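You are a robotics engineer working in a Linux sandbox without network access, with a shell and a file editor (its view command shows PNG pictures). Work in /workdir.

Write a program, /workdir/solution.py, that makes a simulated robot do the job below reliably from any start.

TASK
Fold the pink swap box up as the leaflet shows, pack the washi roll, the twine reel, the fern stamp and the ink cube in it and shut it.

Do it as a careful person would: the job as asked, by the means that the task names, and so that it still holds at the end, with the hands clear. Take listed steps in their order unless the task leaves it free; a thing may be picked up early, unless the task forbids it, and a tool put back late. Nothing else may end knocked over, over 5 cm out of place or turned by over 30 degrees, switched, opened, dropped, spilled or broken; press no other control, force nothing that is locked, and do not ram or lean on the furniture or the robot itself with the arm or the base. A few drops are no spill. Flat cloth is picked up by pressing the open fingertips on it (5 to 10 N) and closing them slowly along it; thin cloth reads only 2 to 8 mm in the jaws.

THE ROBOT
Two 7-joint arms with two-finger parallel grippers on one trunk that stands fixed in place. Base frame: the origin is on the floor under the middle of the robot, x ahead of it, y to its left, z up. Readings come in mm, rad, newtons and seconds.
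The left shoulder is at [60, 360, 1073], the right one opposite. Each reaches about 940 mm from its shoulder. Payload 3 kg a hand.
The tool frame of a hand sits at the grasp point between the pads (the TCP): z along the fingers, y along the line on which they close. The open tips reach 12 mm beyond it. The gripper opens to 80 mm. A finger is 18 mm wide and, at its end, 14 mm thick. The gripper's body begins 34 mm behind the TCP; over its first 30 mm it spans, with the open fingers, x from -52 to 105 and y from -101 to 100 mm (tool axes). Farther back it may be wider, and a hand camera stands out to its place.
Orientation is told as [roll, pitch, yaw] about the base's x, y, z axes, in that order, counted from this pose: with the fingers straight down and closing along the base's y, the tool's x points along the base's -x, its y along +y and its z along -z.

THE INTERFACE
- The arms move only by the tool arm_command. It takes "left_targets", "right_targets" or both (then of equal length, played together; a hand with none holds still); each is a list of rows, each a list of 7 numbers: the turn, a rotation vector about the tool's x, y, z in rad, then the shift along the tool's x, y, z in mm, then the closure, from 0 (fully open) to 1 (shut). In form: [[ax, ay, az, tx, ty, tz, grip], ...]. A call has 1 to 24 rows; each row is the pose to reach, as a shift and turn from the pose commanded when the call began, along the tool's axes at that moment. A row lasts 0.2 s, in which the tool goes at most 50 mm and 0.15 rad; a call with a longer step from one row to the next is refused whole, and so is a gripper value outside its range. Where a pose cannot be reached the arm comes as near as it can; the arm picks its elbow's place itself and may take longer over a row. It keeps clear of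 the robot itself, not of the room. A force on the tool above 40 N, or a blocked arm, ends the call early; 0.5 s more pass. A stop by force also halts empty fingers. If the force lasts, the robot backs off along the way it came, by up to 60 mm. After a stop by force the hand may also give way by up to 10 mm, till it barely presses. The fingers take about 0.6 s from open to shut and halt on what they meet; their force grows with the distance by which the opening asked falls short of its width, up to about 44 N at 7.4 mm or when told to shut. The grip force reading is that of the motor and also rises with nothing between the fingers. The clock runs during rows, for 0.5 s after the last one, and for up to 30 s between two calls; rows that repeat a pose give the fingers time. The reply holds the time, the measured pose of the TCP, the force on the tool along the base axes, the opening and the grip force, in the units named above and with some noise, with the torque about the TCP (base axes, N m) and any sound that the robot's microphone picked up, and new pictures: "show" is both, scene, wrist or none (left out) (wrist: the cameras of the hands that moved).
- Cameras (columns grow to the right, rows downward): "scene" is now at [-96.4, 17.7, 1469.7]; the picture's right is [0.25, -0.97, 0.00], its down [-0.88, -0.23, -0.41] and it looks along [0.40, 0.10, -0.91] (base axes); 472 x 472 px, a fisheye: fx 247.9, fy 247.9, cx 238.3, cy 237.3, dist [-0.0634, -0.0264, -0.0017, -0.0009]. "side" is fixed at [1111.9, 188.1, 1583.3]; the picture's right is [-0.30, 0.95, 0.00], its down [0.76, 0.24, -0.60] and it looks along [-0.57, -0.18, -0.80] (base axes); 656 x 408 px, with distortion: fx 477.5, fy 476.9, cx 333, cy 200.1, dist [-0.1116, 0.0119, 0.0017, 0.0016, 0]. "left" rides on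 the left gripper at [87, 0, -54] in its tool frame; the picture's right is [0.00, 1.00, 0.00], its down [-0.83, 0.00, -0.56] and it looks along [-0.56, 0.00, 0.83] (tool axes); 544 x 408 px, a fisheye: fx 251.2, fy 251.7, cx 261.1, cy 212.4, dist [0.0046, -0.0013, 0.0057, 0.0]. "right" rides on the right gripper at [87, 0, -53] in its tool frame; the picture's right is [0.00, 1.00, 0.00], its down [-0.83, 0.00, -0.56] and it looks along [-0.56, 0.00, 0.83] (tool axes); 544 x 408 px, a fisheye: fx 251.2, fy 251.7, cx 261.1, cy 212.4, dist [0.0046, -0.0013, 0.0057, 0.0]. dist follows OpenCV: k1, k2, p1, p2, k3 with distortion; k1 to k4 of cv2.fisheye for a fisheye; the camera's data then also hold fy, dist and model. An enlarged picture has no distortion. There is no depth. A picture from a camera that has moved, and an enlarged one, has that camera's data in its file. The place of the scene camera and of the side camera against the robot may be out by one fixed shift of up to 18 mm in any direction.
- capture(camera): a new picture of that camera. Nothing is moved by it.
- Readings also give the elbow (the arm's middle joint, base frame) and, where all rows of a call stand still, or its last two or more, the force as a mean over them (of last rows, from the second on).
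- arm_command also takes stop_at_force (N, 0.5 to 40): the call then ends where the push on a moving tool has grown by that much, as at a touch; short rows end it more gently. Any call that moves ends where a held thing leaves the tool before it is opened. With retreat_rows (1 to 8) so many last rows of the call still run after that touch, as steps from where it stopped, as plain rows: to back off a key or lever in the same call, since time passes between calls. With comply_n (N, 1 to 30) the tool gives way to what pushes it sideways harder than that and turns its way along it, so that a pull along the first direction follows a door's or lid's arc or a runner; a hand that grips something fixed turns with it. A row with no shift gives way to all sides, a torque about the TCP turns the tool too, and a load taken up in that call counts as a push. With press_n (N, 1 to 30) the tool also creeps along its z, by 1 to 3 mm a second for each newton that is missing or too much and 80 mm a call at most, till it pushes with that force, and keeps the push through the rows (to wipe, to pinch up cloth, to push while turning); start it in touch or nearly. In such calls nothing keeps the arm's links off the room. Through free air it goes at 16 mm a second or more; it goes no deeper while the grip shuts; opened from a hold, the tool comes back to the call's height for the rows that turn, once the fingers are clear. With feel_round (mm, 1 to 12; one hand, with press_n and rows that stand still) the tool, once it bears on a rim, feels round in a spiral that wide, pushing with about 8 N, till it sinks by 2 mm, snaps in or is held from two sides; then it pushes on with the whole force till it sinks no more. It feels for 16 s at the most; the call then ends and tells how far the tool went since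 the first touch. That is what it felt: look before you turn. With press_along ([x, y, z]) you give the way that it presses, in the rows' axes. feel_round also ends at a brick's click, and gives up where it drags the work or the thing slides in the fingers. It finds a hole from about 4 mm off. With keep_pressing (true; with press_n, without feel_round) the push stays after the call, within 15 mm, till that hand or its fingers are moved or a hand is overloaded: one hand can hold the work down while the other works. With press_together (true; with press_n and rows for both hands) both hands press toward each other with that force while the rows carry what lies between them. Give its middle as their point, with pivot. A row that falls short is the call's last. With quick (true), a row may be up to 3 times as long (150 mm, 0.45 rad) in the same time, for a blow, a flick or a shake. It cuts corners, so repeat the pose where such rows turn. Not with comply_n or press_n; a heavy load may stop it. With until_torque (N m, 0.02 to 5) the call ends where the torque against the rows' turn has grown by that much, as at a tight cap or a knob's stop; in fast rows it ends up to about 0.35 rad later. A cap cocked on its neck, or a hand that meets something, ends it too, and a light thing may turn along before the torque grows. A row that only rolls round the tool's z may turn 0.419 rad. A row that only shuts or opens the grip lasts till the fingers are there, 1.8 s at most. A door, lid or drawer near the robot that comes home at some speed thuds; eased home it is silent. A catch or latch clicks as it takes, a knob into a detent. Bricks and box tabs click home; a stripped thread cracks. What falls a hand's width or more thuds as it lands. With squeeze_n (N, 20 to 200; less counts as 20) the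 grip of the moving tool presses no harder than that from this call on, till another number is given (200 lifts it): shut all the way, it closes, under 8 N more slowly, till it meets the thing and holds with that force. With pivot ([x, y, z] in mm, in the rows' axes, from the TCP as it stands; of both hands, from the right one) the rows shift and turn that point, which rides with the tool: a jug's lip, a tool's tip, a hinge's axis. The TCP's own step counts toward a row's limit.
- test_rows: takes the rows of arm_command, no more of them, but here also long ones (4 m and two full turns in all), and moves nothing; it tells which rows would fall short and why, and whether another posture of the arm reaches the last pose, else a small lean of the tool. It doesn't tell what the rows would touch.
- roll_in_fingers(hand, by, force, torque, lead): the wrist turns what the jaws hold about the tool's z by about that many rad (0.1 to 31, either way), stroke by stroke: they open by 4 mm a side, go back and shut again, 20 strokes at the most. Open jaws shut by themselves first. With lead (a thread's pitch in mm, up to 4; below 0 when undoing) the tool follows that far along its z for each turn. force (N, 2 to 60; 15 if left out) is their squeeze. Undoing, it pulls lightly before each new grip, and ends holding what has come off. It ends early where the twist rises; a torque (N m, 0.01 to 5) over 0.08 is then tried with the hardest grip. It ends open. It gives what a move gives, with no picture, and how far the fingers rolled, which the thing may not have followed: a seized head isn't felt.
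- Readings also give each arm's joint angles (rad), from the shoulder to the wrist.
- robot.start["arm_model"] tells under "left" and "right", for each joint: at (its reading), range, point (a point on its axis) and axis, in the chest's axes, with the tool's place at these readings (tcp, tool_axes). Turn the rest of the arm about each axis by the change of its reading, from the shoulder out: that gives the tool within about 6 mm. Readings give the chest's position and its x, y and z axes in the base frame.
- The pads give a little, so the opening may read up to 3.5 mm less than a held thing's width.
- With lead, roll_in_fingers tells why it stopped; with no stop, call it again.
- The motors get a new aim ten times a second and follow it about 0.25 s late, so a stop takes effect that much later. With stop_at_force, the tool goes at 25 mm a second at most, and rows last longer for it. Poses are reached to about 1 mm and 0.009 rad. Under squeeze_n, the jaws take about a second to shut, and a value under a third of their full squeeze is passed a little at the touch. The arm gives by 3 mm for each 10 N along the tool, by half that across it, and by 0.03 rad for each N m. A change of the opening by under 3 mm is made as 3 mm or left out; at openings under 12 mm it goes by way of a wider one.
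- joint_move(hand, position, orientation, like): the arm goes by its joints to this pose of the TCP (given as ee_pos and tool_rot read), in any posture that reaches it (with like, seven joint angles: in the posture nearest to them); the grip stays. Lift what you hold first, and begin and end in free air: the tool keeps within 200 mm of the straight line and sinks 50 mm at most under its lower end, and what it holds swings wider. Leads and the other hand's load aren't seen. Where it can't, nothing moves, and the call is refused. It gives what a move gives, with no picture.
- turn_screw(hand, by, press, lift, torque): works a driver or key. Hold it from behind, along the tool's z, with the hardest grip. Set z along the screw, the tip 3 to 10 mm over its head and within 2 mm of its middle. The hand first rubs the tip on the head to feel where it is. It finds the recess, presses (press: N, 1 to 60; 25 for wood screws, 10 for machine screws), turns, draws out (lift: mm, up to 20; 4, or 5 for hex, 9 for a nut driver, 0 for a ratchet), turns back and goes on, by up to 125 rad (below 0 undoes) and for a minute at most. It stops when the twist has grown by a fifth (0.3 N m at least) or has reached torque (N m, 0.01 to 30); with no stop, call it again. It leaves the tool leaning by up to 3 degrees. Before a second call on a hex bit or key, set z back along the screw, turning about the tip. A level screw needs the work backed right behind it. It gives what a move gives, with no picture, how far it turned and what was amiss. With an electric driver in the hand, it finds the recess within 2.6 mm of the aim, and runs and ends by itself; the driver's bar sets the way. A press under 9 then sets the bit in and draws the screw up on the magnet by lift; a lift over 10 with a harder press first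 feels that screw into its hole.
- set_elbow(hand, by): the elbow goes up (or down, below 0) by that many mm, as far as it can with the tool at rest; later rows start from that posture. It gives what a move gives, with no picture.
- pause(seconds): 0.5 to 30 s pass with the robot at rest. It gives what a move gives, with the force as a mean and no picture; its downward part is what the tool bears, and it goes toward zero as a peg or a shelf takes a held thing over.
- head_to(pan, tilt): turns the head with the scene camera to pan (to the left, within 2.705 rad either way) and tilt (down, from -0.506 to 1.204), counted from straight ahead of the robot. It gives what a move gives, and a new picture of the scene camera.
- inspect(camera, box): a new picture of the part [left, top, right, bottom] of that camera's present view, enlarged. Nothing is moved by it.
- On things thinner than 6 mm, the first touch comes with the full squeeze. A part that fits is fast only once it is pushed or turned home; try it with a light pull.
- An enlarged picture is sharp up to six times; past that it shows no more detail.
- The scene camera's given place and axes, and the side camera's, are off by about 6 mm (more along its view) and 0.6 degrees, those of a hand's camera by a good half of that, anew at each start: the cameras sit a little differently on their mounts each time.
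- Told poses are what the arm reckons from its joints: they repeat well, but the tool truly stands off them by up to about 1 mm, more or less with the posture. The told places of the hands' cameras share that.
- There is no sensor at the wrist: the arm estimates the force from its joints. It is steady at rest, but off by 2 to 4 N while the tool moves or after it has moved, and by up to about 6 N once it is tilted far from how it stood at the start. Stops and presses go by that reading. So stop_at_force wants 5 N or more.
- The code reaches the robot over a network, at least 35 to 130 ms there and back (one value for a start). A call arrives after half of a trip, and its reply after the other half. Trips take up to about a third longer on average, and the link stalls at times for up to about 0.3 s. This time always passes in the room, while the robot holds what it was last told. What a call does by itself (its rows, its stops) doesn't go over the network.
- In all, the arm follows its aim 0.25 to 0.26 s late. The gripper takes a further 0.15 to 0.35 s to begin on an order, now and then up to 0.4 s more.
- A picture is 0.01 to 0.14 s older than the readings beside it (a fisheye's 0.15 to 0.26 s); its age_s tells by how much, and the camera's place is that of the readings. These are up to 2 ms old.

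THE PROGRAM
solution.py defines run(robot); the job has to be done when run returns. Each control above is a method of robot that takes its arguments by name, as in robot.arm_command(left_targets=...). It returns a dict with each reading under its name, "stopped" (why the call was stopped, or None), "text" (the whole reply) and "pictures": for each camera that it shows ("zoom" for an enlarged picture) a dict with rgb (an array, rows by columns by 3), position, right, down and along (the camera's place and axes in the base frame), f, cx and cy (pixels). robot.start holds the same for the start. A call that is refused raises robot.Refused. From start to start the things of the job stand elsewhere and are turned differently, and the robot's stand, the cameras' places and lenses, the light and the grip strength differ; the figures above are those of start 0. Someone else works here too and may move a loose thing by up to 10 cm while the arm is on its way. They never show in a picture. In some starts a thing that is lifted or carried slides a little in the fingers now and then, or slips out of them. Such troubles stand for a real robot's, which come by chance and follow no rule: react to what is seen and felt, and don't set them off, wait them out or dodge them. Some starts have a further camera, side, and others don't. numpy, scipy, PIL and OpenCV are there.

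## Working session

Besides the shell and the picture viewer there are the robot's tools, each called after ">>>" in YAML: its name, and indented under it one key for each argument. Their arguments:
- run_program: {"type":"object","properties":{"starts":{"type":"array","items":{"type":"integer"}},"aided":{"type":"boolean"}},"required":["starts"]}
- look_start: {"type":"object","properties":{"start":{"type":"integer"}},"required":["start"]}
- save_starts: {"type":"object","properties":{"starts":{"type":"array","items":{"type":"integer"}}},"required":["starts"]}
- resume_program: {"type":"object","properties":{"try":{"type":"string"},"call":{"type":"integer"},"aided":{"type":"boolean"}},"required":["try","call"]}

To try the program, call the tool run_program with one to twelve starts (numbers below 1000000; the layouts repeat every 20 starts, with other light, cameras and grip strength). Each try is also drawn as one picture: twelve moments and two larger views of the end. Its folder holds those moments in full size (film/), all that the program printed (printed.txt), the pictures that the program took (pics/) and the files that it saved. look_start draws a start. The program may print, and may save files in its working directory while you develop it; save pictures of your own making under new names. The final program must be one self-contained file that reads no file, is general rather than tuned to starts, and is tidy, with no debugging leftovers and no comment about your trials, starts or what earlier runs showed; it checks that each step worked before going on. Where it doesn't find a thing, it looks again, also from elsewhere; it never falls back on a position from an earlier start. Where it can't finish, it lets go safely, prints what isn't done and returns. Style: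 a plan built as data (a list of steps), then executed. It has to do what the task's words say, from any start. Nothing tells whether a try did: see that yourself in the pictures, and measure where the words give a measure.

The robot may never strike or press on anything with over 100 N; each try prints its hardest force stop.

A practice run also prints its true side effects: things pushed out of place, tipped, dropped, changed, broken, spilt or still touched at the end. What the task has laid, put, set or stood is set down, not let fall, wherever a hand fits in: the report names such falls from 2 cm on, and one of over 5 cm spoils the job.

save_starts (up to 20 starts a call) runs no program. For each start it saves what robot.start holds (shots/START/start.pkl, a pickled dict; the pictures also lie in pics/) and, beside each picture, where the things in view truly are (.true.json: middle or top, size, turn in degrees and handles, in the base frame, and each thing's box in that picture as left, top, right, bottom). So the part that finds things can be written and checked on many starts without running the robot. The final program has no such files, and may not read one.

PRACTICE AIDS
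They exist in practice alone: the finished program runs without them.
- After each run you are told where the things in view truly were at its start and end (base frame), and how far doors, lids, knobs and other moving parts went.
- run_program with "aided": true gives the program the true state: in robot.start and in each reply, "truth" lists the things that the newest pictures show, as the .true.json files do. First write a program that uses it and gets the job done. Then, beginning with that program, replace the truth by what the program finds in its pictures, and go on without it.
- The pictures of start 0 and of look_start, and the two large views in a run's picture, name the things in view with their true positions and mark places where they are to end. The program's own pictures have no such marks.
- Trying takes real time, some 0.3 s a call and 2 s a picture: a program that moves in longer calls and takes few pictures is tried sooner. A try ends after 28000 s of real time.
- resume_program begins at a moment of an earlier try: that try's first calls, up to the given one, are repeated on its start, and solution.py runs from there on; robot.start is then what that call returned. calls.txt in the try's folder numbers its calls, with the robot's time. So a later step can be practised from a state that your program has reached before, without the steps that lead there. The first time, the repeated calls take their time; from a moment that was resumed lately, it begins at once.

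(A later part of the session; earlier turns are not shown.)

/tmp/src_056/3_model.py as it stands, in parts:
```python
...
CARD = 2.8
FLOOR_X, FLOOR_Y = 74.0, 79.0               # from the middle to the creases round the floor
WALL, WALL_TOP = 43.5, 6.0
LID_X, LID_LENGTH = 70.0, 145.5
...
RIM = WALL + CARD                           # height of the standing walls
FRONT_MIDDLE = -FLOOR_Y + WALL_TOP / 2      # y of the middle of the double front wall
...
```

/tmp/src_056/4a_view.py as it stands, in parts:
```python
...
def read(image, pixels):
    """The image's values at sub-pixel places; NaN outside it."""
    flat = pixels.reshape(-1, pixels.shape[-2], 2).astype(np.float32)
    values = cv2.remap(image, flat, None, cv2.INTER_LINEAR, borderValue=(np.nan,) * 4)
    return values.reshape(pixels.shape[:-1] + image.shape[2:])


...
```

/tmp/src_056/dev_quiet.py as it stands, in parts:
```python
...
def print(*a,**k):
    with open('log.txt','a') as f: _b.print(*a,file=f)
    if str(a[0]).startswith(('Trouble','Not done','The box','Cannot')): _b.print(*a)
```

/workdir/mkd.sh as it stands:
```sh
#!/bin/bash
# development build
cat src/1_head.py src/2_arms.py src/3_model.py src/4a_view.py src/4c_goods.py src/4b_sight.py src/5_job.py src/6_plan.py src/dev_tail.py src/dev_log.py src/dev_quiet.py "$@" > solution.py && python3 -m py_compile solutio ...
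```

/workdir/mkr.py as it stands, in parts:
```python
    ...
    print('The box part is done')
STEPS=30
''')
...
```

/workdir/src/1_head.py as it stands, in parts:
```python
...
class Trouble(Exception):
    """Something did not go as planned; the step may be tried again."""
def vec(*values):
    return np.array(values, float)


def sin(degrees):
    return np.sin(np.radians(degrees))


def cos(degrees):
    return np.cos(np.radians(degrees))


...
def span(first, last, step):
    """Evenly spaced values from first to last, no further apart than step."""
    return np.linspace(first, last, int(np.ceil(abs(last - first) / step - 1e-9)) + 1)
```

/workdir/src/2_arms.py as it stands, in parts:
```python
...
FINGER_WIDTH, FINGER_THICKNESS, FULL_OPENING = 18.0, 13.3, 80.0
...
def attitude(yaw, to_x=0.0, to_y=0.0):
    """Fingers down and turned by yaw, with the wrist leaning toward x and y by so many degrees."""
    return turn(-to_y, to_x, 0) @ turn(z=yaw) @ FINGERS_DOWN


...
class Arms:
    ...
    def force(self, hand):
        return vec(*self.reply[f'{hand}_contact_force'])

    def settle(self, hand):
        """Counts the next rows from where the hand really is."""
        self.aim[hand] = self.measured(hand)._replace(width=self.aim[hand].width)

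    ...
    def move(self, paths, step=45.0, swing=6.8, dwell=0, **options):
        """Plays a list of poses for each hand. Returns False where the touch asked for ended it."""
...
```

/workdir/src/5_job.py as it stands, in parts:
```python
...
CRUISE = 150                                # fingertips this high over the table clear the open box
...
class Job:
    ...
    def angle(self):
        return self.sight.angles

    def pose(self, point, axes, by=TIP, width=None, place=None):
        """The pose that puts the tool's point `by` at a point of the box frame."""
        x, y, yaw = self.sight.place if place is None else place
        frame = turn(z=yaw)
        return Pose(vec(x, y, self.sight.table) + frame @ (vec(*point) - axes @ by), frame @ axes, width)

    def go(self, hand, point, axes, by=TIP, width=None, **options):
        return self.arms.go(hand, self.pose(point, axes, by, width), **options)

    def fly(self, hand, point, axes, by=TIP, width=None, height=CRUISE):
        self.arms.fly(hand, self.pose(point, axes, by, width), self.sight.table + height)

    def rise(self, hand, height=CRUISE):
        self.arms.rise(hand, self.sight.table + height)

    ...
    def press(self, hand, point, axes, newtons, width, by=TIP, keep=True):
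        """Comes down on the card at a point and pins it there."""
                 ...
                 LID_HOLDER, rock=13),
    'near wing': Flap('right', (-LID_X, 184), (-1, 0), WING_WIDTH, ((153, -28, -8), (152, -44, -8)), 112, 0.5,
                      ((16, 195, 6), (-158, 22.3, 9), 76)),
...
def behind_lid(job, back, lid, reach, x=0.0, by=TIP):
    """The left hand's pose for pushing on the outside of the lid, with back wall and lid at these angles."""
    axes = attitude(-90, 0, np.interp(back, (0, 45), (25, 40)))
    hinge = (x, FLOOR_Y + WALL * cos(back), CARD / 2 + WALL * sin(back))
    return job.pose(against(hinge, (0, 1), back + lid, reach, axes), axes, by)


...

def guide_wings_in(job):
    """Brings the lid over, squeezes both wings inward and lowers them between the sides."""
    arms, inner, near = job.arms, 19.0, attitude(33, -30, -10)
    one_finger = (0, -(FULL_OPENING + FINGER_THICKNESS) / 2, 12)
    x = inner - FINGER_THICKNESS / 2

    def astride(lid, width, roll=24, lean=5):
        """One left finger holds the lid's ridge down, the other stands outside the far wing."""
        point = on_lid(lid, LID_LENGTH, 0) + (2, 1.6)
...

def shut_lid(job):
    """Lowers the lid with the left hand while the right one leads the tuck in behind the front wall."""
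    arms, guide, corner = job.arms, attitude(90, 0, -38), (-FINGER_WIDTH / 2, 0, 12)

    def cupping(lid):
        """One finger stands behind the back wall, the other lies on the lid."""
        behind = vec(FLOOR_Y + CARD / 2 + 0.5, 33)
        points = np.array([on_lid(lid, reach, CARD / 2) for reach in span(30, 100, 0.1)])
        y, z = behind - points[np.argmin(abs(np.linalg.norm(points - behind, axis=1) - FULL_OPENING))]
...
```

```bash
cd /workdir/runs; for r in 033 034 035 036 037 038 039 040 041 042 043 044 045; do echo "## $r"; grep -o -i -E ".{0,50}wing.{0,60}" ${r}_start0/printed.txt | head -4 | cut -c1-140; done 2>/dev/null | head -70; sed -n 1,60p ../steps6.py | cut -c1-220
```

```text
## 033
 w76.0 Lbackear=92.0 Lside=88.6 Rbackear=87.7 Rlidwing=1.1 Rside=88.6 | box [538.0, 62.0, 768.0] 0.0 tilt 9
 w75.6 Lbackear=92.0 Lside=88.6 Rbackear=87.7 Rlidwing=14.1 Rside=88.6 | box [539.0, 62.0, 765.0] 1.0 tilt 5
 w76.0 Lbackear=92.0 Lside=88.6 Rbackear=87.7 Rlidwing=26.9 Rside=88.6 | box [539.0, 62.0, 763.0] 0.0 tilt 2
 w76.0 Lbackear=92.0 Lside=88.6 Rbackear=87.7 Rlidwing=52.3 Rside=88.6 | box [540.0, 62.0, 762.0] 0.0 tilt 0
## 034
6   70.5] F[-0.7 -1.7  0.2] w0.0 lidflap=96.1 Rlidwing=96.0 | box [531.0, 57.0, 762.0] -1.0 tilt 0
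9  -23.5] F[-5.2 -0.2 -1.3] w0.0 lidflap=96.1 Rlidwing=96.0 | box [532.0, 57.0, 762.0] -1.0 tilt 0
[-109.3  183.9   -5.1] F[-2.4 -2.1 -5.9] w0.0 Llidwing=19.5 lidflap=96.1 Rlidwing=96.0 | box [532.0, 57.0, 762.0] 
tip[-96.4 184.2  14.6] F[-3.9 -1.1 -5.9] w0.0 Llidwing=56.8 lidflap=96.1 Rlidwing=96.0 | box [532.0, 57.0, 762.0] 
## 035
5  24.3] F[-3.4  2.  -1. ] w9.4 Lbackear=92.0 Llidwing=98.8 Lside=88.6 lidflap=96.1 Rbackear=87.7 Rside=88.6 wallt
5  24.5] F[-2.1  1.6 -1.2] w9.4 Lbackear=92.0 Llidwing=98.8 Lside=88.6 lidflap=96.1 Rbackear=87.7 Rside=88.6 wallt
4  24.3] F[-1.6 -1.7 -0.3] w9.4 Lbackear=92.0 Llidwing=98.8 Lside=88.6 lidflap=96.1 Rlidwing=96.0 Rside=88.6 wallt
8.  24.] F[-1.7 -2.2  0.4] w9.4 Lbackear=91.9 Llidwing=98.8 Lside=88.6 lid=3.9 lidflap=96.1 Rlidwing=96.0 Rside=88
## 036
 l tip[  0.8 -37.1  45.1] F[0.3 0.4 0.6] w0.0 Llidwing=98.7 Lside=89.3 lid=91.3 lidflap=96.0 Rlidwing=96.0 Rside=8
tip[  0.7 -36.9  43.6] F[ 0.3 -1.7  1.6] w0.0 Llidwing=98.7 Lside=89.4 lid=92.1 lidflap=96.0 Rlidwing=96.0 Rside=8
tip[  0.7 -36.8  43.5] F[-1.  -0.6  5.6] w0.0 Llidwing=98.7 Lside=89.4 lid=92.1 lidflap=96.0 Rlidwing=96.0 Rside=8
tip[  0.7 -36.9  43.3] F[-3.1  0.8 11.7] w0.0 Llidwing=98.7 Lside=89.4 lid=92.0 lidflap=96.2 Rlidwing=96.0 Rside=8
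## 037
tip[  0.5 -77.2  24. ] F[-3.6  1.5 -1.6] w9.4 Llidwing=98.7 lidflap=96.1 | box [591.0, 59.0, 762.0] -1.0 tilt 0
tip[  0.6 258.8  27.7] F[ 0.2  0.  -0.3] w0.0 Llidwing=98.7 lidflap=90.2 Rlidwing=96.0 | box [591.0, 59.0, 762.0] 
tip[  0.6 247.2  27.4] F[ 0.3 -0.1 -1.2] w0.0 Llidwing=98.7 lidflap=90.2 Rlidwing=96.0 | box [591.0, 59.0, 762.0] 
tip[  0.  261.7  27.6] F[ 0.6 -1.1 -0.8] w0.0 Llidwing=98.7 lidflap=83.6 Rlidwing=96.0 | box [591.0, 59.0, 762.0] 
## 038
tip[  0.6 -76.7  23.9] F[-3.   1.4 -1.4] w9.4 Llidwing=98.7 lidflap=96.1 | box [591.0, 59.0, 762.0] -1.0 tilt 0
tip[  1.  257.8  28.1] F[ 0.6 -1.3 -0.5] w0.0 Llidwing=98.7 lidflap=91.3 Rlidwing=96.0 | box [591.0, 59.0, 762.0] 
tip[  1.  246.8  28.1] F[ 0.7 -0.1 -0.6] w0.0 Llidwing=98.7 lidflap=91.3 Rlidwing=96.0 | box [591.0, 59.0, 762.0] 
.6  24.1] F[-1.5  1.1  0.1] w9.4 lidflap=91.3 Rlidwing=96.0 | box [591.0, 58.0, 768.0] -1.0 tilt 5
## 039
tip[ -0.6 276.3  18. ] F[ 0.1 -1.1 -0.6] w0.0 Llidwing=98.8 lidflap=41.0 Rlidwing=96.0 | box [589.0, 59.0, 762.0] 
tip[ -0.4 247.5  26.9] F[ 0.7 -0.4 -1.3] w0.0 Llidwing=98.8 lidflap=70.2 Rlidwing=96.0 | box [589.0, 58.0, 762.0] 
.9  23.1] F[-2.5  1.3  1.5] w9.4 lidflap=70.2 Rlidwing=96.0 | box [590.0, 57.0, 768.0] 0.0 tilt 5
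tip[  1.  -80.5  23.3] F[-3.  -0.3  1.4] w9.4 Llidwing=98.8 lidflap=76.8 Rlidwing=96.0 | box [590.0, 56.0, 768.0] 
## 040
59.7 39.8] F[1.6 0.1 2.5] w79.9 backwall=90.6 Llidwing=98.7 lid=92.0 Rlidwing=96.0 | box [588.0, 39.0, 761.0] -1.0
4 42.1] F[ 1.  -0.6  0.2] w79.9 backwall=89.1 Llidwing=98.7 lid=91.5 Rlidwing=96.0 | box [588.0, 39.0, 761.0] -1.0
8 45.4] F[ 0.9 -0.4 -0.8] w79.9 backwall=87.1 Llidwing=98.7 lid=90.3 Rlidwing=96.0 | box [588.0, 39.0, 761.0] -1.0
9 49.7] F[-0.3 -0.7 -0.9] w79.9 backwall=86.5 Llidwing=98.7 lid=87.1 lidflap=89.9 Rlidwing=96.0 | box [588.0, 39.0
## 041
6  47.2] F[-1.2  0.3  2. ] w0.0 backwall=90.6 Llidwing=98.7 lid=92.0 lidflap=88.5 | box [589.0, 40.0, 761.0] -1.0 
tip[ -0.7 -50.5  44.3] F[-1.1  0.3  3.5] w0.0 Llidwing=98.7 lid=93.2 lidflap=88.5 Rlidwing=96.0 | box [588.0, 40.0
tip[ -0.7 -50.4  44.1] F[-3.1 -0.3  9.2] w0.0 Llidwing=98.7 lid=93.2 lidflap=88.3 Rlidwing=96.0 | box [588.0, 40.0
tip[ -0.7 -50.4  43.9] F[-5.3 -1.  15.7] w0.0 Llidwing=98.7 lid=93.3 lidflap=88.2 Rlidwing=96.0 | box [588.0, 40.0
## 042
ip[-26.4 194.2  10. ] F[-3.5 -4.8  9.8] w76.0 Rlidwing=0.6 | box [538.0, 61.0, 768.0] 0.0 tilt 9
ip[-25.7 194.6   9.8] F[-7.5 -4.1 14.5] w75.6 Rlidwing=13.9 | box [539.0, 62.0, 765.0] 0.0 tilt 5
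ip[-25.4 194.7   7.4] F[-8.6 -5.5 21.7] w75.6 Rlidwing=28.7 | box [539.0, 62.0, 763.0] 0.0 tilt 2
ip[-25.3 194.6   7.3] F[-7.8 -5.7 21.7] w75.6 Rlidwing=50.5 | box [539.0, 62.0, 762.0] 0.0 tilt 1
## 043
ip[-23.5 193.5  10.5] F[-6.  -4.4 14.7] w76.0 Rlidwing=12.2 | box [539.0, 61.0, 765.0] 0.0 tilt 6
ip[-23.1 193.7   7.7] F[-7.4 -5.9 22.4] w76.0 Rlidwing=24.9 | box [539.0, 61.0, 763.0] 0.0 tilt 2
ip[-23.1 193.7   7.3] F[-6.7 -6.2 21.8] w76.0 Rlidwing=55.3 | box [540.0, 61.0, 762.0] 0.0 tilt 0
ip[-23.2 193.7   7.2] F[-6.3 -6.7 21.6] w76.0 Rlidwing=80.6 | box [540.0, 61.0, 762.0] 0.0 tilt 0
## 044
ip[  1.  -69.8  51.3] F[-3.8 -0.6 15.4] w56.5 Llidwing=76.2 lid=7.0 lidflap=101.5 Rlidwing=75.3 Rside=88.7 | box [
ip[  0.9 -70.3  50.9] F[-2.1 -0.7 15.5] w56.5 Llidwing=76.2 lid=28.5 lidflap=101.5 Rlidwing=75.3 Rside=88.7 | box 
ip[  1.  -70.4  50.8] F[-2.4 -0.7 14.8] w56.5 Llidwing=76.2 lid=42.4 lidflap=101.5 Rlidwing=75.3 Rside=88.7 | box 
tip[  0.8  -8.1 134.9] F[-2.7  4.6  4.6] w0.0 Llidwing=75.4 lid=44.2 lidflap=101.5 Rlidwing=74.6 Rside=88.5 | box 
## 045
8.2  50.7] F[-6.9 -0.9 16.1] w54.4 Lside=88.7 Rlidwing=53.3 Rside=88.7 | box [591.0, 60.0, 761.0] 0.0 tilt 0
7] F[-4.7 -0.1 15.5] w54.4 Lside=88.7 lid=6.9 Rlidwing=53.3 Rside=88.7 | box [591.0, 60.0, 762.0] 0.0 tilt 0
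] F[-4.1 -1.4 15.4] w54.4 Lside=88.7 lid=36.2 Rlidwing=53.3 Rside=88.7 | box [591.0, 59.0, 765.0] 0.0 tilt 3
] F[-3.2  0.5 15.2] w54.4 Lside=88.7 lid=40.5 Rlidwing=53.3 Rside=88.7 | box [591.0, 60.0, 761.0] 0.0 tilt 0
ITEMS=(('washi roll',45,20,(-28,32),135),('twine reel',36,30,(30,35),135),('fern stamp',34,22,(29,-29),180),('ink cube',34,21,(-30,-30),180))
def pack(b):
    h='right'; b.go('left',(0,330,180),down(-90),g=0)
    for name,w,ht,goal,gy in ITEMS:
        b.note(b.r.capture(camera='side')); t=b.T[name]; c=V(*t['centre']); z0=c[2]-ht/2
        yaw=t['yaw']+(45 if gy==135 else 0); per=180 if name=='fern stamp' else 90
        if name=='fern stamp': print(t)
        yaw=(yaw-gy+per/2+20)%per+gy-per/2-20; R=down(yaw); g=1-(w+16)/80
        P=lambda z:V(c[0],c[1],z0+z+12)
        b.run({h:[(P(110),R,g)]}); b.run({h:[(P(50),R,g)]}); b.sync(h); b.run({h:[(P(9),R,g)]},step=15)
        b.run({h:[(P(9),R,1)]},hold=5,squeeze_n=20); b.say('grip '+name,h)
        b.run({h:[(P(70),R,1)]},step=20); b.go(h,(*goal,3+9+58),down(gy),step=30); b.sync(h); b.say('over',h)
        b.go(h,(*goal,3+9+6),down(gy),step=15); b.go(h,(*goal,3+9-4),down(gy),step=2,stop_at_force=5); b.say('down',h)
        b.grip_to(h,w+8,hold=3); b.go(h,(*goal,75),down(gy),step=15); b.say('free',h)
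    b.go(h,(0,-170,130),down(120)); look(b,130); print([(n,b.B.T@(V(*b.T[n]['centre'])-b.o)) for n,*_ in ITEMS])
def wings_in(b,X):
    h='right'; H=tilt(90,0,-30); pt=(8,0,12); l='left'; Wk=tilt(-90,0,25); ip=(0,-46.65,12); x=19-6.65
    b.go(l,(52,330,110),Wk,g=0); seen(b); shift(b,X,b.o[1])
    b.go(h,(0,-110,90),H,g=0.3); b.go(h,(0,-77,60),H,pt=pt); b.sync(h)
    b.press(h,(0,-77,46),H,15,pt=pt); b.say('hold')
    b.go(l,(x,300,7),Wk,pt=ip); b.sync(l); b.go(l,(x,268,7),Wk,pt=ip,step=10); b.say('under')
    Rf=lambda a:tilt(-90,0,np.interp(a,(0,45),(25,40)))
    for A in (((5,0,139),(10,0,138),(20,0,136),(30,0,134)),((40,0,132),(50,0,130),(60,0,130),(70,0,130),(80,0,130),(90,0,130)),((90,10,130),(90,20,132),(90,30,134),(90,38,136))):
        b.path(l,[(on_lid(*a,Rf(a[0]),x),Rf(a[0])) for a in A],step=12,hold=2,pt=ip); b.say(f'shut {A[-1]}')
    b.run({l:[ridge_cup(b,49,80,0,ty=38),ridge_cup(b,49,80,0,ty=15),ridge_cup(b,49,80,24,ty=5)]},step=6,hold=1); b.say('cup')
    look(b,220,(0,0,60)); b.up(h,12); b.go(h,(0,-120,70),H); b.go(h,(-110,-110,110),tilt(50,-20,-15),g=1)
    b.run({h:[near_at(b,49,115)]}); b.sync(h); b.run({h:[near_at(b,49,92)]}); b.say('let go'); look(b,180,(0,0,60))
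    for w,xn in ((68,80),(52,67)):
        b.run({l:[ridge_cup(b,49,w,24,ty=5)],h:[near_at(b,49,xn)]},step=3,hold=3); b.say(f'squeeze {w}')
    look(b,180,(0,0,60))
    for A in ((46,43),(40,37),(34,31,28)):
        b.run({l:[ridge_cup(b,a,52,24,ty=5) for a in A],h:[near_at(b,a,67) for a in A]},step=4,hold=2); b.say(f'in {A[-1]}')
        if b.F(l)[2]>12: return
    b.run({l:[ridge_cup(b,28,72,24,ty=5)],h:[near_at(b,28,92)]},step=5,hold=2); b.say('release'); look(b,180,(0,0,60))
    b.go(h,(-130,-130,130),tilt(45,-15,-10)); b.up(l,50); b.go(l,(0,130,190),down(0),g=0); seen(b); b.say('free'); look(b,180,(0,0,60))
def tuck_in(b):
    h='right'; l='left'; G=tilt(90,0,-38); gp=(-9,0,12)
    b.go(h,(0,-130,80),G,g=1,pt=gp); b.sync(h)
    p,R=b.W(*cup(58)); b.run({l:[(p+V(0,25,50),R,0)]}); b.sync(l); b.run({l:[(p+V(0,12,0),R,0),(p,R,0)]},step=8); b.say('cup')
    b.run({l:[b.W(*cup(a)) for a in (62,68)]},step=5,hold=1); b.say('68')
    b.go(h,(0,-100,66),G,pt=gp)
    b.go(h,(0,*tuck_pt(68,98,18)),G,pt=gp,step=4,hold=2); b.say('tuck in'); look(b,150,(0,0,40))
    for A in ((72,76),(78,80)):
        b.run({l:[b.W(*cup(a)) for a in A],h:[b.W((0,*tuck_pt(a,98,np.interp(a,(68,80),(18,8)))),G,gp) for a in A]},step=5,hold=2); b.say(f'in {A[-1]}')
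    look(b,150,(0,0,40)); b.go(h,(0,-100,75),G,pt=gp); b.go(h,(0,-170,120),G,pt=gp); b.say('guide off')
    for a in (85,88,90,92,94):
        b.run({l:[b.W(*cup(a))]},step=5,hold=2); b.note(b.r.capture(camera='side')); b.say(f'down {a}','left')
    b.sync(l); p,R=b.cmd[l]; b.run({l:[(p+V(0,6,6),R),(p+V(0,20,60),R),(p+V(0,150,100),R)]},step=10); b.note(b.r.capture(camera='side')); b.say('up',l)
    b.r.pause(seconds=20); b.note(b.r.capture(camera='side')); b.say('later',l); look(b,150,(0,0,40))
```

View /tmp/a.png

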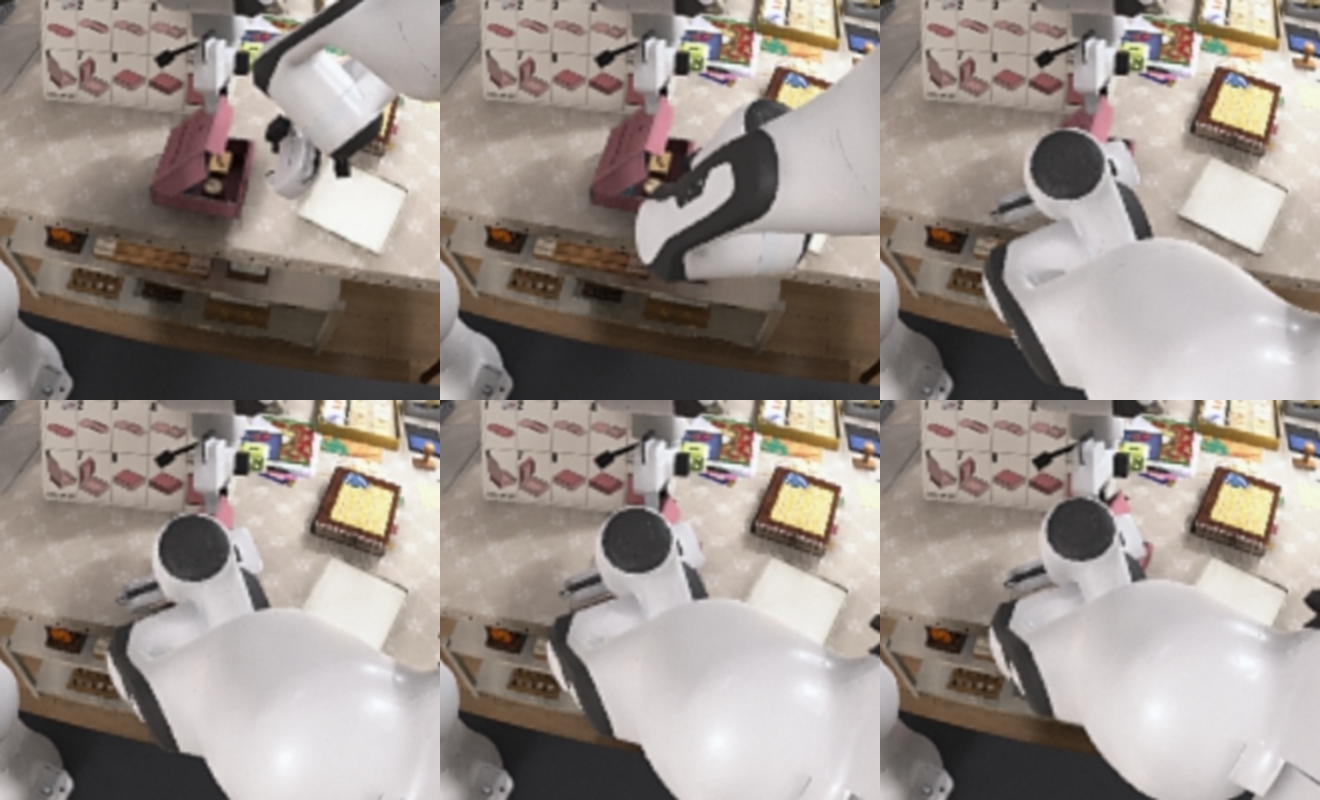

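```bash
cd /workdir; cat > /tmp/wedge.py <<'EOF'
exec(open('src/1_head.py').read()+open('src/2_arms.py').read()+open('src/3_model.py').read())
np.set_printoptions(precision=2,suppress=True)
def on_lid(lid, reach, off):
    return vec(FLOOR_Y - reach * sin(lid) + off * cos(lid), CARD / 2 + WALL + reach * cos(lid) + off * sin(lid))
def wing_frame(s,lid,a):
    o=vec(s*70,*on_lid(lid,0,0)); al=vec(0,-sin(lid),cos(lid)); out=vec(0,cos(lid),sin(lid))
    u=vec(s*cos(a),0,0)-out*sin(a); n=vec(s*sin(a),0,0)+out*cos(a); return o,u,al,n
def inside(r,reach): return (r>0)&(r<33.5)&(reach<140-13*r/33.5)
def solve(s,lid,pts):
    # smallest wing angle that clears all finger points
    for a in np.arange(50,125,.25):
        o,u,al,n=wing_frame(s,lid,a); d=pts-o; r,re,h=d@u,d@al,d@n
        m=inside(r,re)&(h<1.4)
        if not m.any(): return a,last if a>50 else None
        k=np.argmin(np.where(m,h,9)); last=(pts[k],r[k],re[k],140-13*r[k]/33.5-re[k],k)
    return None,None
def left(lid,w,yaw,dy,roll=24,lean=5,err=0):
    A=attitude(-90+yaw,roll,lean); p=vec(19,*on_lid(lid,145.5,0)+(dy+err,1.6))-A@(0,-w/2,12)
    g=np.array([(x,w/2,12-z) for x in np.linspace(-9,9,19) for z in np.arange(0,20,1.)]); return p+g@A.T,g,A
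for yaw,dy in((0,2),(0,-3),(-7,0),(-5,-1)):
  print('yaw',yaw,'dy',dy)
  for lid,w in((41,76),(41,72),(41,68),(41,60),(41,52),(47,52),(53,52),(62,52)):
    row=f' lid {lid} w {w}'
    for err in(-3,0,3):
        P,g,A=left(lid,w,yaw,dy,err=err); a,l=solve(1,lid,P)
        row+=f' | a {a}'+('' if l is None else f' r {l[1]:.0f} edge {l[3]:.1f} fx {g[l[4]][0]:.0f} z {g[l[4]][2]:.0f}')
    print(row)
EOF
python3 /tmp/wedge.py
```

```text
yaw 0 dy 2
 lid 41 w 76 | a 55.0 r 30 edge 0.5 fx -4 z 12 | a 54.5 r 30 edge 0.3 fx -7 z 12 | a 53.5 r 29 edge 1.1 fx -9 z 12
 lid 41 w 72 | a 59.75 r 27 edge 0.5 fx -4 z 12 | a 59.5 r 27 edge 0.4 fx -7 z 12 | a 58.5 r 26 edge 1.2 fx -9 z 12
 lid 41 w 68 | a 66.0 r 24 edge 0.4 fx -4 z 12 | a 65.75 r 24 edge 0.3 fx -7 z 12 | a 64.75 r 23 edge 1.1 fx -9 z 12
 lid 41 w 60 | a 82.5 r 19 edge 0.8 fx -3 z 12 | a 82.25 r 19 edge 0.7 fx -6 z 12 | a 82.25 r 19 edge 0.6 fx -9 z 12
 lid 41 w 52 | a None | a None | a None
 lid 47 w 52 | a 117.75 r 11 edge 9.4 fx 9 z 12 | a None | a None
 lid 53 w 52 | a 113.5 r 12 edge 7.5 fx 9 z 12 | a 117.25 r 11 edge 10.6 fx 9 z 12 | a None
 lid 62 w 52 | a 109.5 r 15 edge 4.4 fx 9 z 12 | a 111.5 r 14 edge 7.6 fx 9 z 12 | a 113.75 r 12 edge 10.8 fx 9 z 12
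yaw 0 dy -3
 lid 41 w 76 | a 55.25 r 30 edge 0.7 fx 1 z 12 | a 55.0 r 30 edge 0.6 fx -2 z 12 | a 54.75 r 30 edge 0.4 fx -5 z 12
 lid 41 w 72 | a 60.25 r 27 edge 0.7 fx 1 z 12 | a 60.0 r 27 edge 0.6 fx -2 z 12 | a 59.75 r 27 edge 0.4 fx -5 z 12
 lid 41 w 68 | a 66.5 r 24 edge 0.6 fx 1 z 12 | a 66.25 r 24 edge 0.5 fx -2 z 12 | a 65.75 r 24 edge 0.4 fx -5 z 12
 lid 41 w 60 | a 83.25 r 20 edge 0.0 fx 1 z 12 | a 82.75 r 19 edge 0.9 fx -1 z 12 | a 82.5 r 19 edge 0.8 fx -4 z 12
 lid 41 w 52 | a 114.0 r 12 edge 6.4 fx 9 z 12 | a 119.0 r 10 edge 9.2 fx 9 z 12 | a None
 lid 47 w 52 | a 111.0 r 14 edge 4.4 fx 9 z 12 | a 114.5 r 12 edge 7.4 fx 9 z 12 | a 119.75 r 1 edge 7.7 fx 9 z 1
 lid 53 w 52 | a 109.0 r 15 edge 2.4 fx 9 z 12 | a 111.5 r 14 edge 5.4 fx 9 z 12 | a 114.75 r 12 edge 8.5 fx 9 z 12
 lid 62 w 52 | a 72.0 r 15 edge 0.0 fx 9 z 12 | a 108.5 r 16 edge 2.3 fx 9 z 12 | a 110.0 r 15 edge 5.5 fx 9 z 12
yaw -7 dy 0
 lid 41 w 76 | a 55.0 r 31 edge 0.3 fx 7 z 12 | a 55.0 r 30 edge 0.2 fx 4 z 12 | a 55.25 r 30 edge 0.0 fx 1 z 12
 lid 41 w 72 | a 59.5 r 27 edge 0.7 fx 7 z 12 | a 59.75 r 27 edge 0.6 fx 4 z 12 | a 60.0 r 26 edge 0.5 fx 1 z 12
 lid 41 w 68 | a 66.0 r 25 edge 0.2 fx 6 z 12 | a 66.25 r 24 edge 0.1 fx 3 z 12 | a 65.75 r 23 edge 0.9 fx 1 z 12
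 lid 41 w 60 | a 82.0 r 19 edge 0.6 fx 6 z 12 | a 82.75 r 19 edge 0.4 fx 3 z 12 | a 83.5 r 19 edge 0.3 fx 0 z 12
 lid 41 w 52 | a 107.25 r 14 edge 3.1 fx 9 z 12 | a 110.25 r 12 edge 6.0 fx 9 z 12 | a 114.75 r 10 edge 8.8 fx 9 z 12
 lid 47 w 52 | a 105.75 r 16 edge 1.0 fx 9 z 12 | a 108.0 r 14 edge 4.0 fx 9 z 12 | a 111.0 r 12 edge 7.0 fx 9 z 12
 lid 53 w 52 | a 65.5 r 14 edge 0.0 fx 9 z 12 | a 106.25 r 15 edge 2.0 fx 9 z 12 | a 108.5 r 13 edge 5.0 fx 9 z 12
 lid 62 w 52 | a 50.0 | a 63.25 r 14 edge 0.0 fx 9 z 12 | a 105.75 r 16 edge 1.9 fx 9 z 12
yaw -5 dy -1
 lid 41 w 76 | a 55.5 r 31 edge 0.0 fx 5 z 12 | a 54.75 r 30 edge 0.8 fx 3 z 12 | a 54.75 r 30 edge 0.7 fx 0 z 12
 lid 41 w 72 | a 60.0 r 27 edge 0.4 fx 5 z 12 | a 60.25 r 27 edge 0.2 fx 2 z 12 | a 60.25 r 27 edge 0.1 fx -1 z 12
 lid 41 w 68 | a 66.0 r 24 edge 0.6 fx 5 z 12 | a 66.0 r 24 edge 0.5 fx 2 z 12 | a 66.25 r 24 edge 0.3 fx -1 z 12
 lid 41 w 60 | a 82.25 r 19 edge 0.7 fx 5 z 12 | a 82.75 r 19 edge 0.6 fx 2 z 12 | a 83.25 r 19 edge 0.4 fx -1 z 12
 lid 41 w 52 | a 108.5 r 14 edge 4.0 fx 9 z 12 | a 112.0 r 12 edge 6.8 fx 9 z 12 | a 117.0 r 9 edge 9.6 fx 9 z 12
 lid 47 w 52 | a 106.75 r 15 edge 1.9 fx 9 z 12 | a 109.25 r 13 edge 4.9 fx 9 z 12 | a 112.5 r 11 edge 7.8 fx 9 z 12
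 lid 53 w 52 | a 83.75 r 16 edge 0.0 fx 9 z 12 | a 107.25 r 15 edge 2.8 fx 9 z 12 | a 109.5 r 13 edge 5.9 fx 9 z 12
 lid 62 w 52 | a 50.0 | a 79.75 r 16 edge 0.0 fx 9 z 12 | a 106.5 r 15 edge 2.8 fx 9 z 12
```

```bash
cd /workdir; sed -i '/^for yaw,dy in/,$d' /tmp/wedge.py; cat >> /tmp/wedge.py <<'EOF'
def right(lid,out,reach,depth,att,err=0):
    A=attitude(*att); sx,sy=np.sign(A[0,:2]); c=vec(sx*9,sy*13.3,12)
    p=vec(-out,*on_lid(lid,reach,-depth)+(err,0))-A@c
    g=np.array([(sx*9,y,12-z) for y in np.linspace(-13.3,13.3,41) for z in np.arange(0,20,1.)]+[(x,sy*13.3,12-z) for x in np.linspace(-9,9,19) for z in np.arange(0,20,1.)])
    return p+g@A.T,g-c,A
for reach,depth,att in((116,19,(33,-30,-10)),(138,19,(33,-30,-10)),(138,19,(20,-30,-10)),(137,21,(15,-30,-10))):
  print(reach,depth,att); A=attitude(*att); print(' tool x',A[:,0],'y',A[:,1])
  for a in (56,70,90):
    o,u,al,n=wing_frame(-1,41,a); e=u*33.5-al*13; e/=np.linalg.norm(e); N=np.cross(e,A[:,1]); N*=np.sign(N[0])/np.linalg.norm(N); print('  a',a,'force',N,'face',-n,'folding',-N@n)
  for lid,out in((41,80),(41,72),(41,64),(41,60),(53,62),(62,62)):
    row=f' lid {lid} out {out}'
    for err in(-3,0,3):
        P,g,A=right(lid,out,reach,depth,att,err); a,l=solve(-1,lid,P)
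        row+=f' | a {a}'+('' if l is None else f' r {l[1]:.0f} edge {l[3]:.1f} {g[l[4]].round()}')
    print(row)
EOF
python3 /tmp/wedge.py; cat t2.py | head -60
```

```text
116 19 (33, -30, -10)
 tool x [-0.7  -0.5  -0.51] y [-0.51  0.85 -0.13]
  a 56 force [ 0.71  0.33 -0.62] face [ 0.83 -0.42 -0.37] folding 0.6783589160592046
  a 70 force [ 0.78  0.39 -0.49] face [ 0.94 -0.26 -0.22] folding 0.7415003667543991
  a 90 force [ 0.85  0.47 -0.25] face [ 1. -0. -0.] folding 0.8477389571004512
 lid 41 out 80 | a 68.25 r 23 edge 12.9 [0. 0. 0.] | a 66.0 r 21 edge 15.7 [0. 0. 0.] | a 63.5 r 19 edge 18.4 [0. 0. 0.]
 lid 41 out 72 | a 88.5 r 21 edge 13.8 [0. 0. 0.] | a 88.25 r 19 edge 16.6 [0. 0. 0.] | a 88.0 r 17 edge 19.4 [0. 0. 0.]
 lid 41 out 64 | a 109.5 r 22 edge 13.5 [0. 0. 0.] | a 111.75 r 20 edge 16.3 [0. 0. 0.] | a 114.25 r 18 edge 19.1 [0. 0. 0.]
 lid 41 out 60 | a 118.75 r 23 edge 12.9 [0. 0. 0.] | a 121.5 r 21 edge 15.7 [0. 0. 0.] | a None
 lid 53 out 62 | a 114.75 r 22 edge 13.0 [0. 0. 0.] | a 116.75 r 21 edge 16.0 [0. 0. 0.] | a 119.25 r 19 edge 19.1 [0. 0. 0.]
 lid 62 out 62 | a 115.25 r 22 edge 12.9 [0. 0. 0.] | a 116.75 r 21 edge 16.0 [0. 0. 0.] | a 118.75 r 19 edge 19.2 [0. 0. 0.]
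138 19 (33, -30, -10)
 tool x [-0.7  -0.5  -0.51] y [-0.51  0.85 -0.13]
  a 56 force [ 0.71  0.33 -0.62] face [ 0.83 -0.42 -0.37] folding 0.6783589160592046
  a 70 force [ 0.78  0.39 -0.49] face [ 0.94 -0.26 -0.22] folding 0.7415003667543991
  a 90 force [ 0.85  0.47 -0.25] face [ 1. -0. -0.] folding 0.8477389571004512
 lid 41 out 80 | a 50.0 | a 50.0 | a 51.75 r 19 edge 0.2 [0. 5. 0.]
 lid 41 out 72 | a 69.0 r 17 edge 0.4 [ 0. 11.  0.] | a 75.75 r 16 edge 0.1 [0. 7. 0.] | a 81.5 r 15 edge 0.2 [0. 3. 0.]
 lid 41 out 64 | a 98.5 r 16 edge 0.5 [ 0. 10.  0.] | a 105.0 r 15 edge 0.4 [0. 7. 0.] | a 111.5 r 15 edge 0.2 [0. 3. 0.]
 lid 41 out 60 | a 112.5 r 16 edge 0.2 [ 0. 10.  0.] | a 117.75 r 16 edge 0.5 [0. 7. 0.] | a 123.75 r 17 edge 0.2 [0. 4. 0.]
 lid 53 out 62 | a 104.75 r 17 edge 0.6 [ 0. 10.  0.] | a 110.75 r 17 edge 0.5 [0. 7. 0.] | a 116.5 r 17 edge 0.3 [0. 3. 0.]
 lid 62 out 62 | a 104.0 r 18 edge 0.6 [ 0. 10.  0.] | a 109.75 r 18 edge 0.5 [0. 7. 0.] | a 115.5 r 18 edge 0.5 [0. 3. 0.]
138 19 (20, -30, -10)
 tool x [-0.8  -0.3  -0.52] y [-0.34  0.94 -0.01]
  a 56 force [ 0.75  0.26 -0.61] face [ 0.83 -0.42 -0.37] folding 0.7343943271917105
  a 70 force [ 0.84  0.29 -0.46] face [ 0.94 -0.26 -0.22] folding 0.814276917657093
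  a 90 force [ 0.93  0.33 -0.17] face [ 1. -0. -0.] folding 0.9275105752584673
 lid 41 out 80 | a 50.0 | a 50.0 | a 54.0 r 18 edge 0.0 [0. 5. 0.]
 lid 41 out 72 | a 74.75 r 15 edge 0.4 [ 0. 10.  0.] | a 79.0 r 15 edge 0.4 [0. 7. 0.] | a 83.25 r 15 edge 0.4 [0. 3. 0.]
 lid 41 out 64 | a 106.5 r 15 edge 0.1 [0. 9. 0.] | a 110.25 r 15 edge 0.5 [0. 7. 0.] | a 114.0 r 15 edge 0.2 [0. 3. 0.]
 lid 41 out 60 | a None | a None | a None
 lid 53 out 62 | a 112.25 r 16 edge 0.3 [0. 9. 0.] | a 115.75 r 17 edge 0.1 [0. 6. 0.] | a 119.0 r 17 edge 0.4 [0. 3. 0.]
 lid 62 out 62 | a 111.25 r 17 edge 0.5 [0. 9. 0.] | a 114.75 r 17 edge 0.2 [0. 6. 0.] | a 117.75 r 18 edge 0.6 [0. 3. 0.]
137 21 (15, -30, -10)
 tool x [-0.83 -0.21 -0.52] y [-0.27  0.96  0.03]
  a 56 force [ 0.76  0.23 -0.61] face [ 0.83 -0.42 -0.37] folding 0.7553072608908378
  a 70 force [ 0.86  0.25 -0.45] face [ 0.94 -0.26 -0.22] folding 0.8410698270629757
  a 90 force [ 0.95  0.27 -0.14] face [ 1. -0. -0.] folding 0.9526555647052323
 lid 41 out 80 | a 53.0 r 20 edge 0.3 [ 0. 11.  0.] | a 55.5 r 19 edge 0.4 [0. 8. 0.] | a 58.0 r 19 edge 0.5 [0. 5. 0.]
 lid 41 out 72 | a 79.5 r 17 edge 0.2 [0. 9. 0.] | a 82.5 r 17 edge 0.1 [0. 6. 0.] | a 85.75 r 17 edge 0.0 [0. 3. 0.]
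 lid 41 out 64 | a 107.0 r 17 edge 0.2 [0. 9. 0.] | a 109.75 r 17 edge 0.0 [0. 6. 0.] | a None
 lid 41 out 60 | a None | a None | a None
 lid 53 out 62 | a 112.25 r 18 edge 0.6 [0. 9. 0.] | a 116.75 r 5 edge 21.1 [ 0. 27.  0.] | a None
 lid 62 out 62 | a 111.75 r 19 edge 0.2 [0. 9. 0.] | a 113.75 r 19 edge 0.6 [0. 6. 0.] | a 116.0 r 20 edge 0.2 [0. 3. 0.]
# kinematic check of the whole plan on a layout
import sys,numpy as np,traceback
import fake as F
from lay import truth
src=''.join(open('src/'+f).read() for f in('1_head.py','2_arms.py','3_model.py','4a_view.py','4c_goods.py','4b_sight.py','5_job.py','6_plan.py'))
G={}; exec(compile(src,'steps_all','exec'),G); globals().update({k:v for k,v in G.items() if k[0]!='_'})
class R(F.Fake):
    class Refused(Exception): pass
    def joint_move(s,hand,like,**k):
        s.q[hand]=F.iks(hand,*s.cmd[hand],like)[0]; return s.reply()
    def arm_command(s,left_targets=None,right_targets=None,**kw):
        T={h:t for h,t in(('left',left_targets),('right',right_targets)) if t}; c0=dict(s.cmd); worst=(999,); err=(0,); lim=(9,); leaf=(999,); reach=(0,)
        for i in range(len(next(iter(T.values())))):
            moved=False
            for h in T:
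                r=T[h][i]; p,Rm=c0[h]; new=(p+Rm@F.V(*r[3:6]),Rm@F.Rot.from_rotvec(r[:3]).as_matrix()); s.w[h]=80*(1-r[6])
                d=np.linalg.norm(new[0]-s.cmd[h][0]); a=F.Rot.from_matrix(s.cmd[h][1].T@new[1]).magnitude()
                assert d<50 and a<0.15,(d,a)
                if d<1e-6 and a<1e-6: continue
                s.cmd[h]=new; s.acc[h]+=d+300*a
                if s.acc[h]<25 and i<len(T[h])-1: continue
                s.acc[h]=0; moved=True
                pp,RR=s.cmd[h]; dv=RR.T@(F.V(60,360 if h=='left' else -360,1073)-(pp-207*RR[:,2])); rc=np.hypot(np.hypot(*dv[:2])-88,dv[2]); reach=max(reach,(round(rc),h))
                if rc>694: pp=pp-(rc-694)*(pp-F.V(60,360 if h=='left' else -360,pp[2]))/np.linalg.norm((pp-F.V(60,360 if h=='left' else -360,pp[2])))
                q0=s.q[h]; s.q[h],e=F.iks(h,pp,RR,s.q[h])
                if e>20: s.q[h]=F.ik(h,pp,RR,F.V(*F.AM[h]['at']),60)[0]
                err=max(err,(round(e),h)); rg=F.V(*F.AM[h]['range']); m=np.minimum(s.q[h]-rg[:,0],rg[:,1]-s.q[h]); lim=min(lim,(round(float(m.min()),2),h,int(m.argmin())+1))
                for x in F.spheres(h,s.q[h],s.w[h]):
                    z=np.clip(x[2]-760,0,246); z=np.clip(z+.43*(x[0]-(s.edge+285+z*.57)),0,246); leaf=min(leaf,(round(np.hypot(s.edge+285+z*.57-x[0],x[2]-760-z)-x[3]),h,x[4]))
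            if moved: worst=min(worst,F.gap(s.q['left'],s.q['right'],s.w['left'],s.w['right']))
            s.t+=.2
        s.t+=.5
        bad=[f'reach {reach}']*(reach[0]>690)+[f'gap {worst}']*(worst[0]<(GAP if not set(worst[1:])<={'body','cam','finger','lbox'} else 22))+[f'err {err}']*(err[0]>2)+[f'lim {lim}']*(lim[0]<0.04)+[f'leaf {leaf}']*(leaf[0]<25)
        if bad:
            fr=[f for f in traceback.extract_stack() if 'steps' in f.filename and f.name not in('go','move','fly','jaws','bear','rise','press')][-1]
            m=f"   {s.step}|{fr.name}:{fr.lineno} {'/'.join(T)} "+' '.join(bad)
            key=(s.step,fr.name,fr.lineno)
            if key!=s.lastm: print(m.replace("'","")[:150]); s.lastm=key
        r=s.reply()
        if kw.get('squeeze_n',200)<200: r['right_width']=s.fakew
        return r
import os; GAP=int(os.environ.get('GAP',20))
EDGES={2:480,5:358,10:558,14:458,15:508,19:498}
for k in map(int,sys.argv[1].split(',')):
    T=truth(k); edge=T['box leaflet']['centre'][0]-357 if 'box leaflet' in T else EDGES[k]; b=T['pink swap box']; edge-=7
    c=np.mean([T[i.name]['centre'] for i in ITEMS],0); y=T['washi roll']['yaw']
    r=R(); r.acc={'left':0,'right':0}; r.edge=edge; r.step='survey'; r.lastm=''; job=Job(r); s=job.sight
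    s.table=760.; s.edge_yaw=0; s.edge_point=vec(edge,0); s.tray_end=c[1]+85*(abs(cos(y))+abs(sin(y))); s.place=vec(*b['centre'][:2],b['yaw'])
    for n in('spot_blank','view','calibrate','find_box','check_box_stayed'): setattr(s,n,lambda *a,**k:None)
    s.spots={i.name:Spot(vec(*T[i.name]['centre'][:2],763.5),T[i.name]['yaw']) for i in ITEMS}
    s.find_goods=lambda v,items,*a,**k:{i.name for i in items}
    G['find_edge']=lambda *a:(vec(edge,0),0)
    print('LAYOUT',k,'edge',edge,'stations',[job.station(n)[:2].round().tolist() for n in STATIONS])
    only=sys.argv[2:] 
    if not only or 'survey' in only: survey(job); s.table=760.; search_for(job,ITEMS); job.stand_back()
    for st in [x for p in PLAN for x in ((p.needs,p) if p.needs else (p,))]:
        r.step=st.name[:22]; r.fakew=st.arguments[0].width if st.act is pack else 9.4
        if st.is_done(job): continue
        go=not only or any(o in st.name for o in only)
        if go:
```

```bash
cd /workdir; cp -r src /tmp/src_061; python3 - <<'EOF'
p='src/5_job.py'; s=open(p).read()
a=s.index('def guide_wings_in'); b=s.index('def shut_lid')
s=s[:a]+'''RIDGE_X = 19.0                              # where a left finger leads the lid, so that the other meets the far wing


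def push_lid_over(job):
    """Pushes the lid up and over from behind with one left finger while the right hand pins the front wall."""
    one_finger, x = (0, -(FULL_OPENING + FINGER_THICKNESS) / 2, 12), RIDGE_X - FINGER_THICKNESS / 2
    back, lid, low = job.angle['back wall'], job.angle['lid'], attitude(-90, 0, 25)
    end = FLOOR_Y + WALL * cos(back) + LID_LENGTH * cos(back + lid)
    lying = back + lid < 35
    if lying:
        job.fly('left', (x, end + 40, 60), low, one_finger, FULL_OPENING)
    job.press('right', (0, FRONT_MIDDLE - 1, RIM), attitude(90, 0, -30), 15, 56, by=(8, 0, 12))
    if lying:
        job.go('left', (x, end + 40, 7), low, one_finger)
        job.go('left', (x, end + 6, 7), low, one_finger, step=10)
    way = [(a, 0, np.interp(a, (5, 50), (139, 130))) for a in (5, *span(10, 90, 10))]
    way += [(90, 10, 130), (90, 20, 132), (90, 30, 134), (90, 38, 136)]
    job.arms.go('left', *(behind_lid(job, *w, x, one_finger) for w in way if w[0] + w[1] > back + lid - 30),
                step=12, dwell=2)


def guide_wings_in(job):
    """Brings the lid over, squeezes both wings inward and lowers them between the sides."""
    arms, near = job.arms, attitude(33, -30, -10)

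    def astride(lid, width, roll=24, lean=5):
        """One left finger holds the lid's ridge down; the other crosses the far wing's front edge."""
        point = on_lid(lid, LID_LENGTH, 0) + (-1, 1.6)
        return job.pose((RIDGE_X, *point), attitude(-93, roll, lean), (0, -width / 2, 12), width)

    def beside(lid, out):
        """The right fingers stand outside the near wing."""
        corner = (*np.sign(near[0, :2]) * (FINGER_WIDTH / 2, FINGER_THICKNESS), 12)
        return job.pose((-out, *on_lid(lid, 116, -19)), near, corner, 0)

    def release(lid):
        arms.move({'left': [astride(lid, 72)], 'right': [beside(lid, 92)]}, step=5, dwell=2)
        job.go('right', (-120, -130, CRUISE), attitude(50, -10, -10))

    def give_up(lid, reason):
        """Lets the lid rise along its arc, so that it does not kick the box away."""
        release(lid)
        arms.go('left', *(astride(a, 72, np.interp(a, (20, 40), (0, 24)), np.interp(a, (0, 40), (30, 5)))
                          for a in span(lid, -10, 5)), step=6)
        job.go('left', (40, 170, 240), attitude(-90, 0, 20), width=FULL_OPENING)
        job.go('left', (40, 270, 200), attitude(-90))
        raise Trouble(reason)

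    push_lid_over(job)
    arms.go('left', astride(41, 80, 0, 38), astride(41, 80, 0, 15), astride(41, 80), step=6, dwell=1)
    job.rise('right', 62)
    job.go('right', (0, -120, 70), attitude(90, 0, -30))
    job.go('right', (-110, -110, 110), attitude(52, -20, -15), width=0)
    arms.go('right', beside(41, 115), dwell=1)
    arms.settle('right')
    arms.go('right', beside(41, 92), dwell=2)
    slack = arms.force('left') - arms.force('right')
    for width, out in ((68, 80), (52, 64)):
        arms.move({'left': [astride(41, width)], 'right': [beside(41, out)]}, step=3, dwell=3)
    if job.attempt == 0 and (arms.force('left') - arms.force('right') - slack)[0] < 3:
        give_up(41, 'the box slipped out from between the fingers')
    free = arms.force('left')[2]
    for angles in ((44, 47), (50, 53), (56, 59, 62)):
        arms.move({'left': [astride(a, 52) for a in angles], 'right': [beside(a, 64) for a in angles]},
                  step=4, dwell=2)
        if arms.force('left')[2] > free + 9:
            give_up(angles[-1], 'the wings have caught on the sides')
    release(62)
    job.rise('left')


'''+s[b:]
s=s.replace("((153, -28, -8), (152, -44, -8)), 112, 0.5,","((153, -28, -8), (152, -44, -8)), 117, 0.5,")
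open(p,'w').write(s)
EOF
sed -i "s/^STEPS=30/STEPS=int(__import__('os').environ.get('X',30))/" /dev/null; ./mkr.py 060_start166 v40 "bring the lid over" guide_wings_in; SW=-6,-14 GAP=48 python3 t2.py 5,6,10,3 "bring the lid" 2>&1 | tail -20
```

```text
LAYOUT 5 edge 351 stations [[391.0, 170.0], [473.0, 170.0], [393.0, 60.0], [433.0, 60.0], [481.0, 60.0], [481.0, 130.0]]
   trouble bring the lid over, wings inside the box slipped out from between the fingers
   time 58
LAYOUT 6 edge 351.0 stations [[391.0, 182.0], [473.0, 182.0], [393.0, 82.0], [433.0, 75.0], [481.0, 75.0], [481.0, 147.0]]
   trouble bring the lid over, wings inside the box slipped out from between the fingers
   time 58
LAYOUT 10 edge 551 stations [[591.0, 170.0], [591.0, 170.0], [593.0, 60.0], [593.0, 60.0], [633.0, 60.0], [633.0, 130.0]]
   trouble bring the lid over, wings inside the box slipped out from between the fingers
   time 58
LAYOUT 3 edge 551.0 stations [[591.0, 171.0], [591.0, 171.0], [593.0, 71.0], [593.0, 64.0], [633.0, 64.0], [633.0, 136.0]]
   trouble bring the lid over, wings inside the box slipped out from between the fingers
   time 58sed: couldn't edit /dev/null: not a regular file
```

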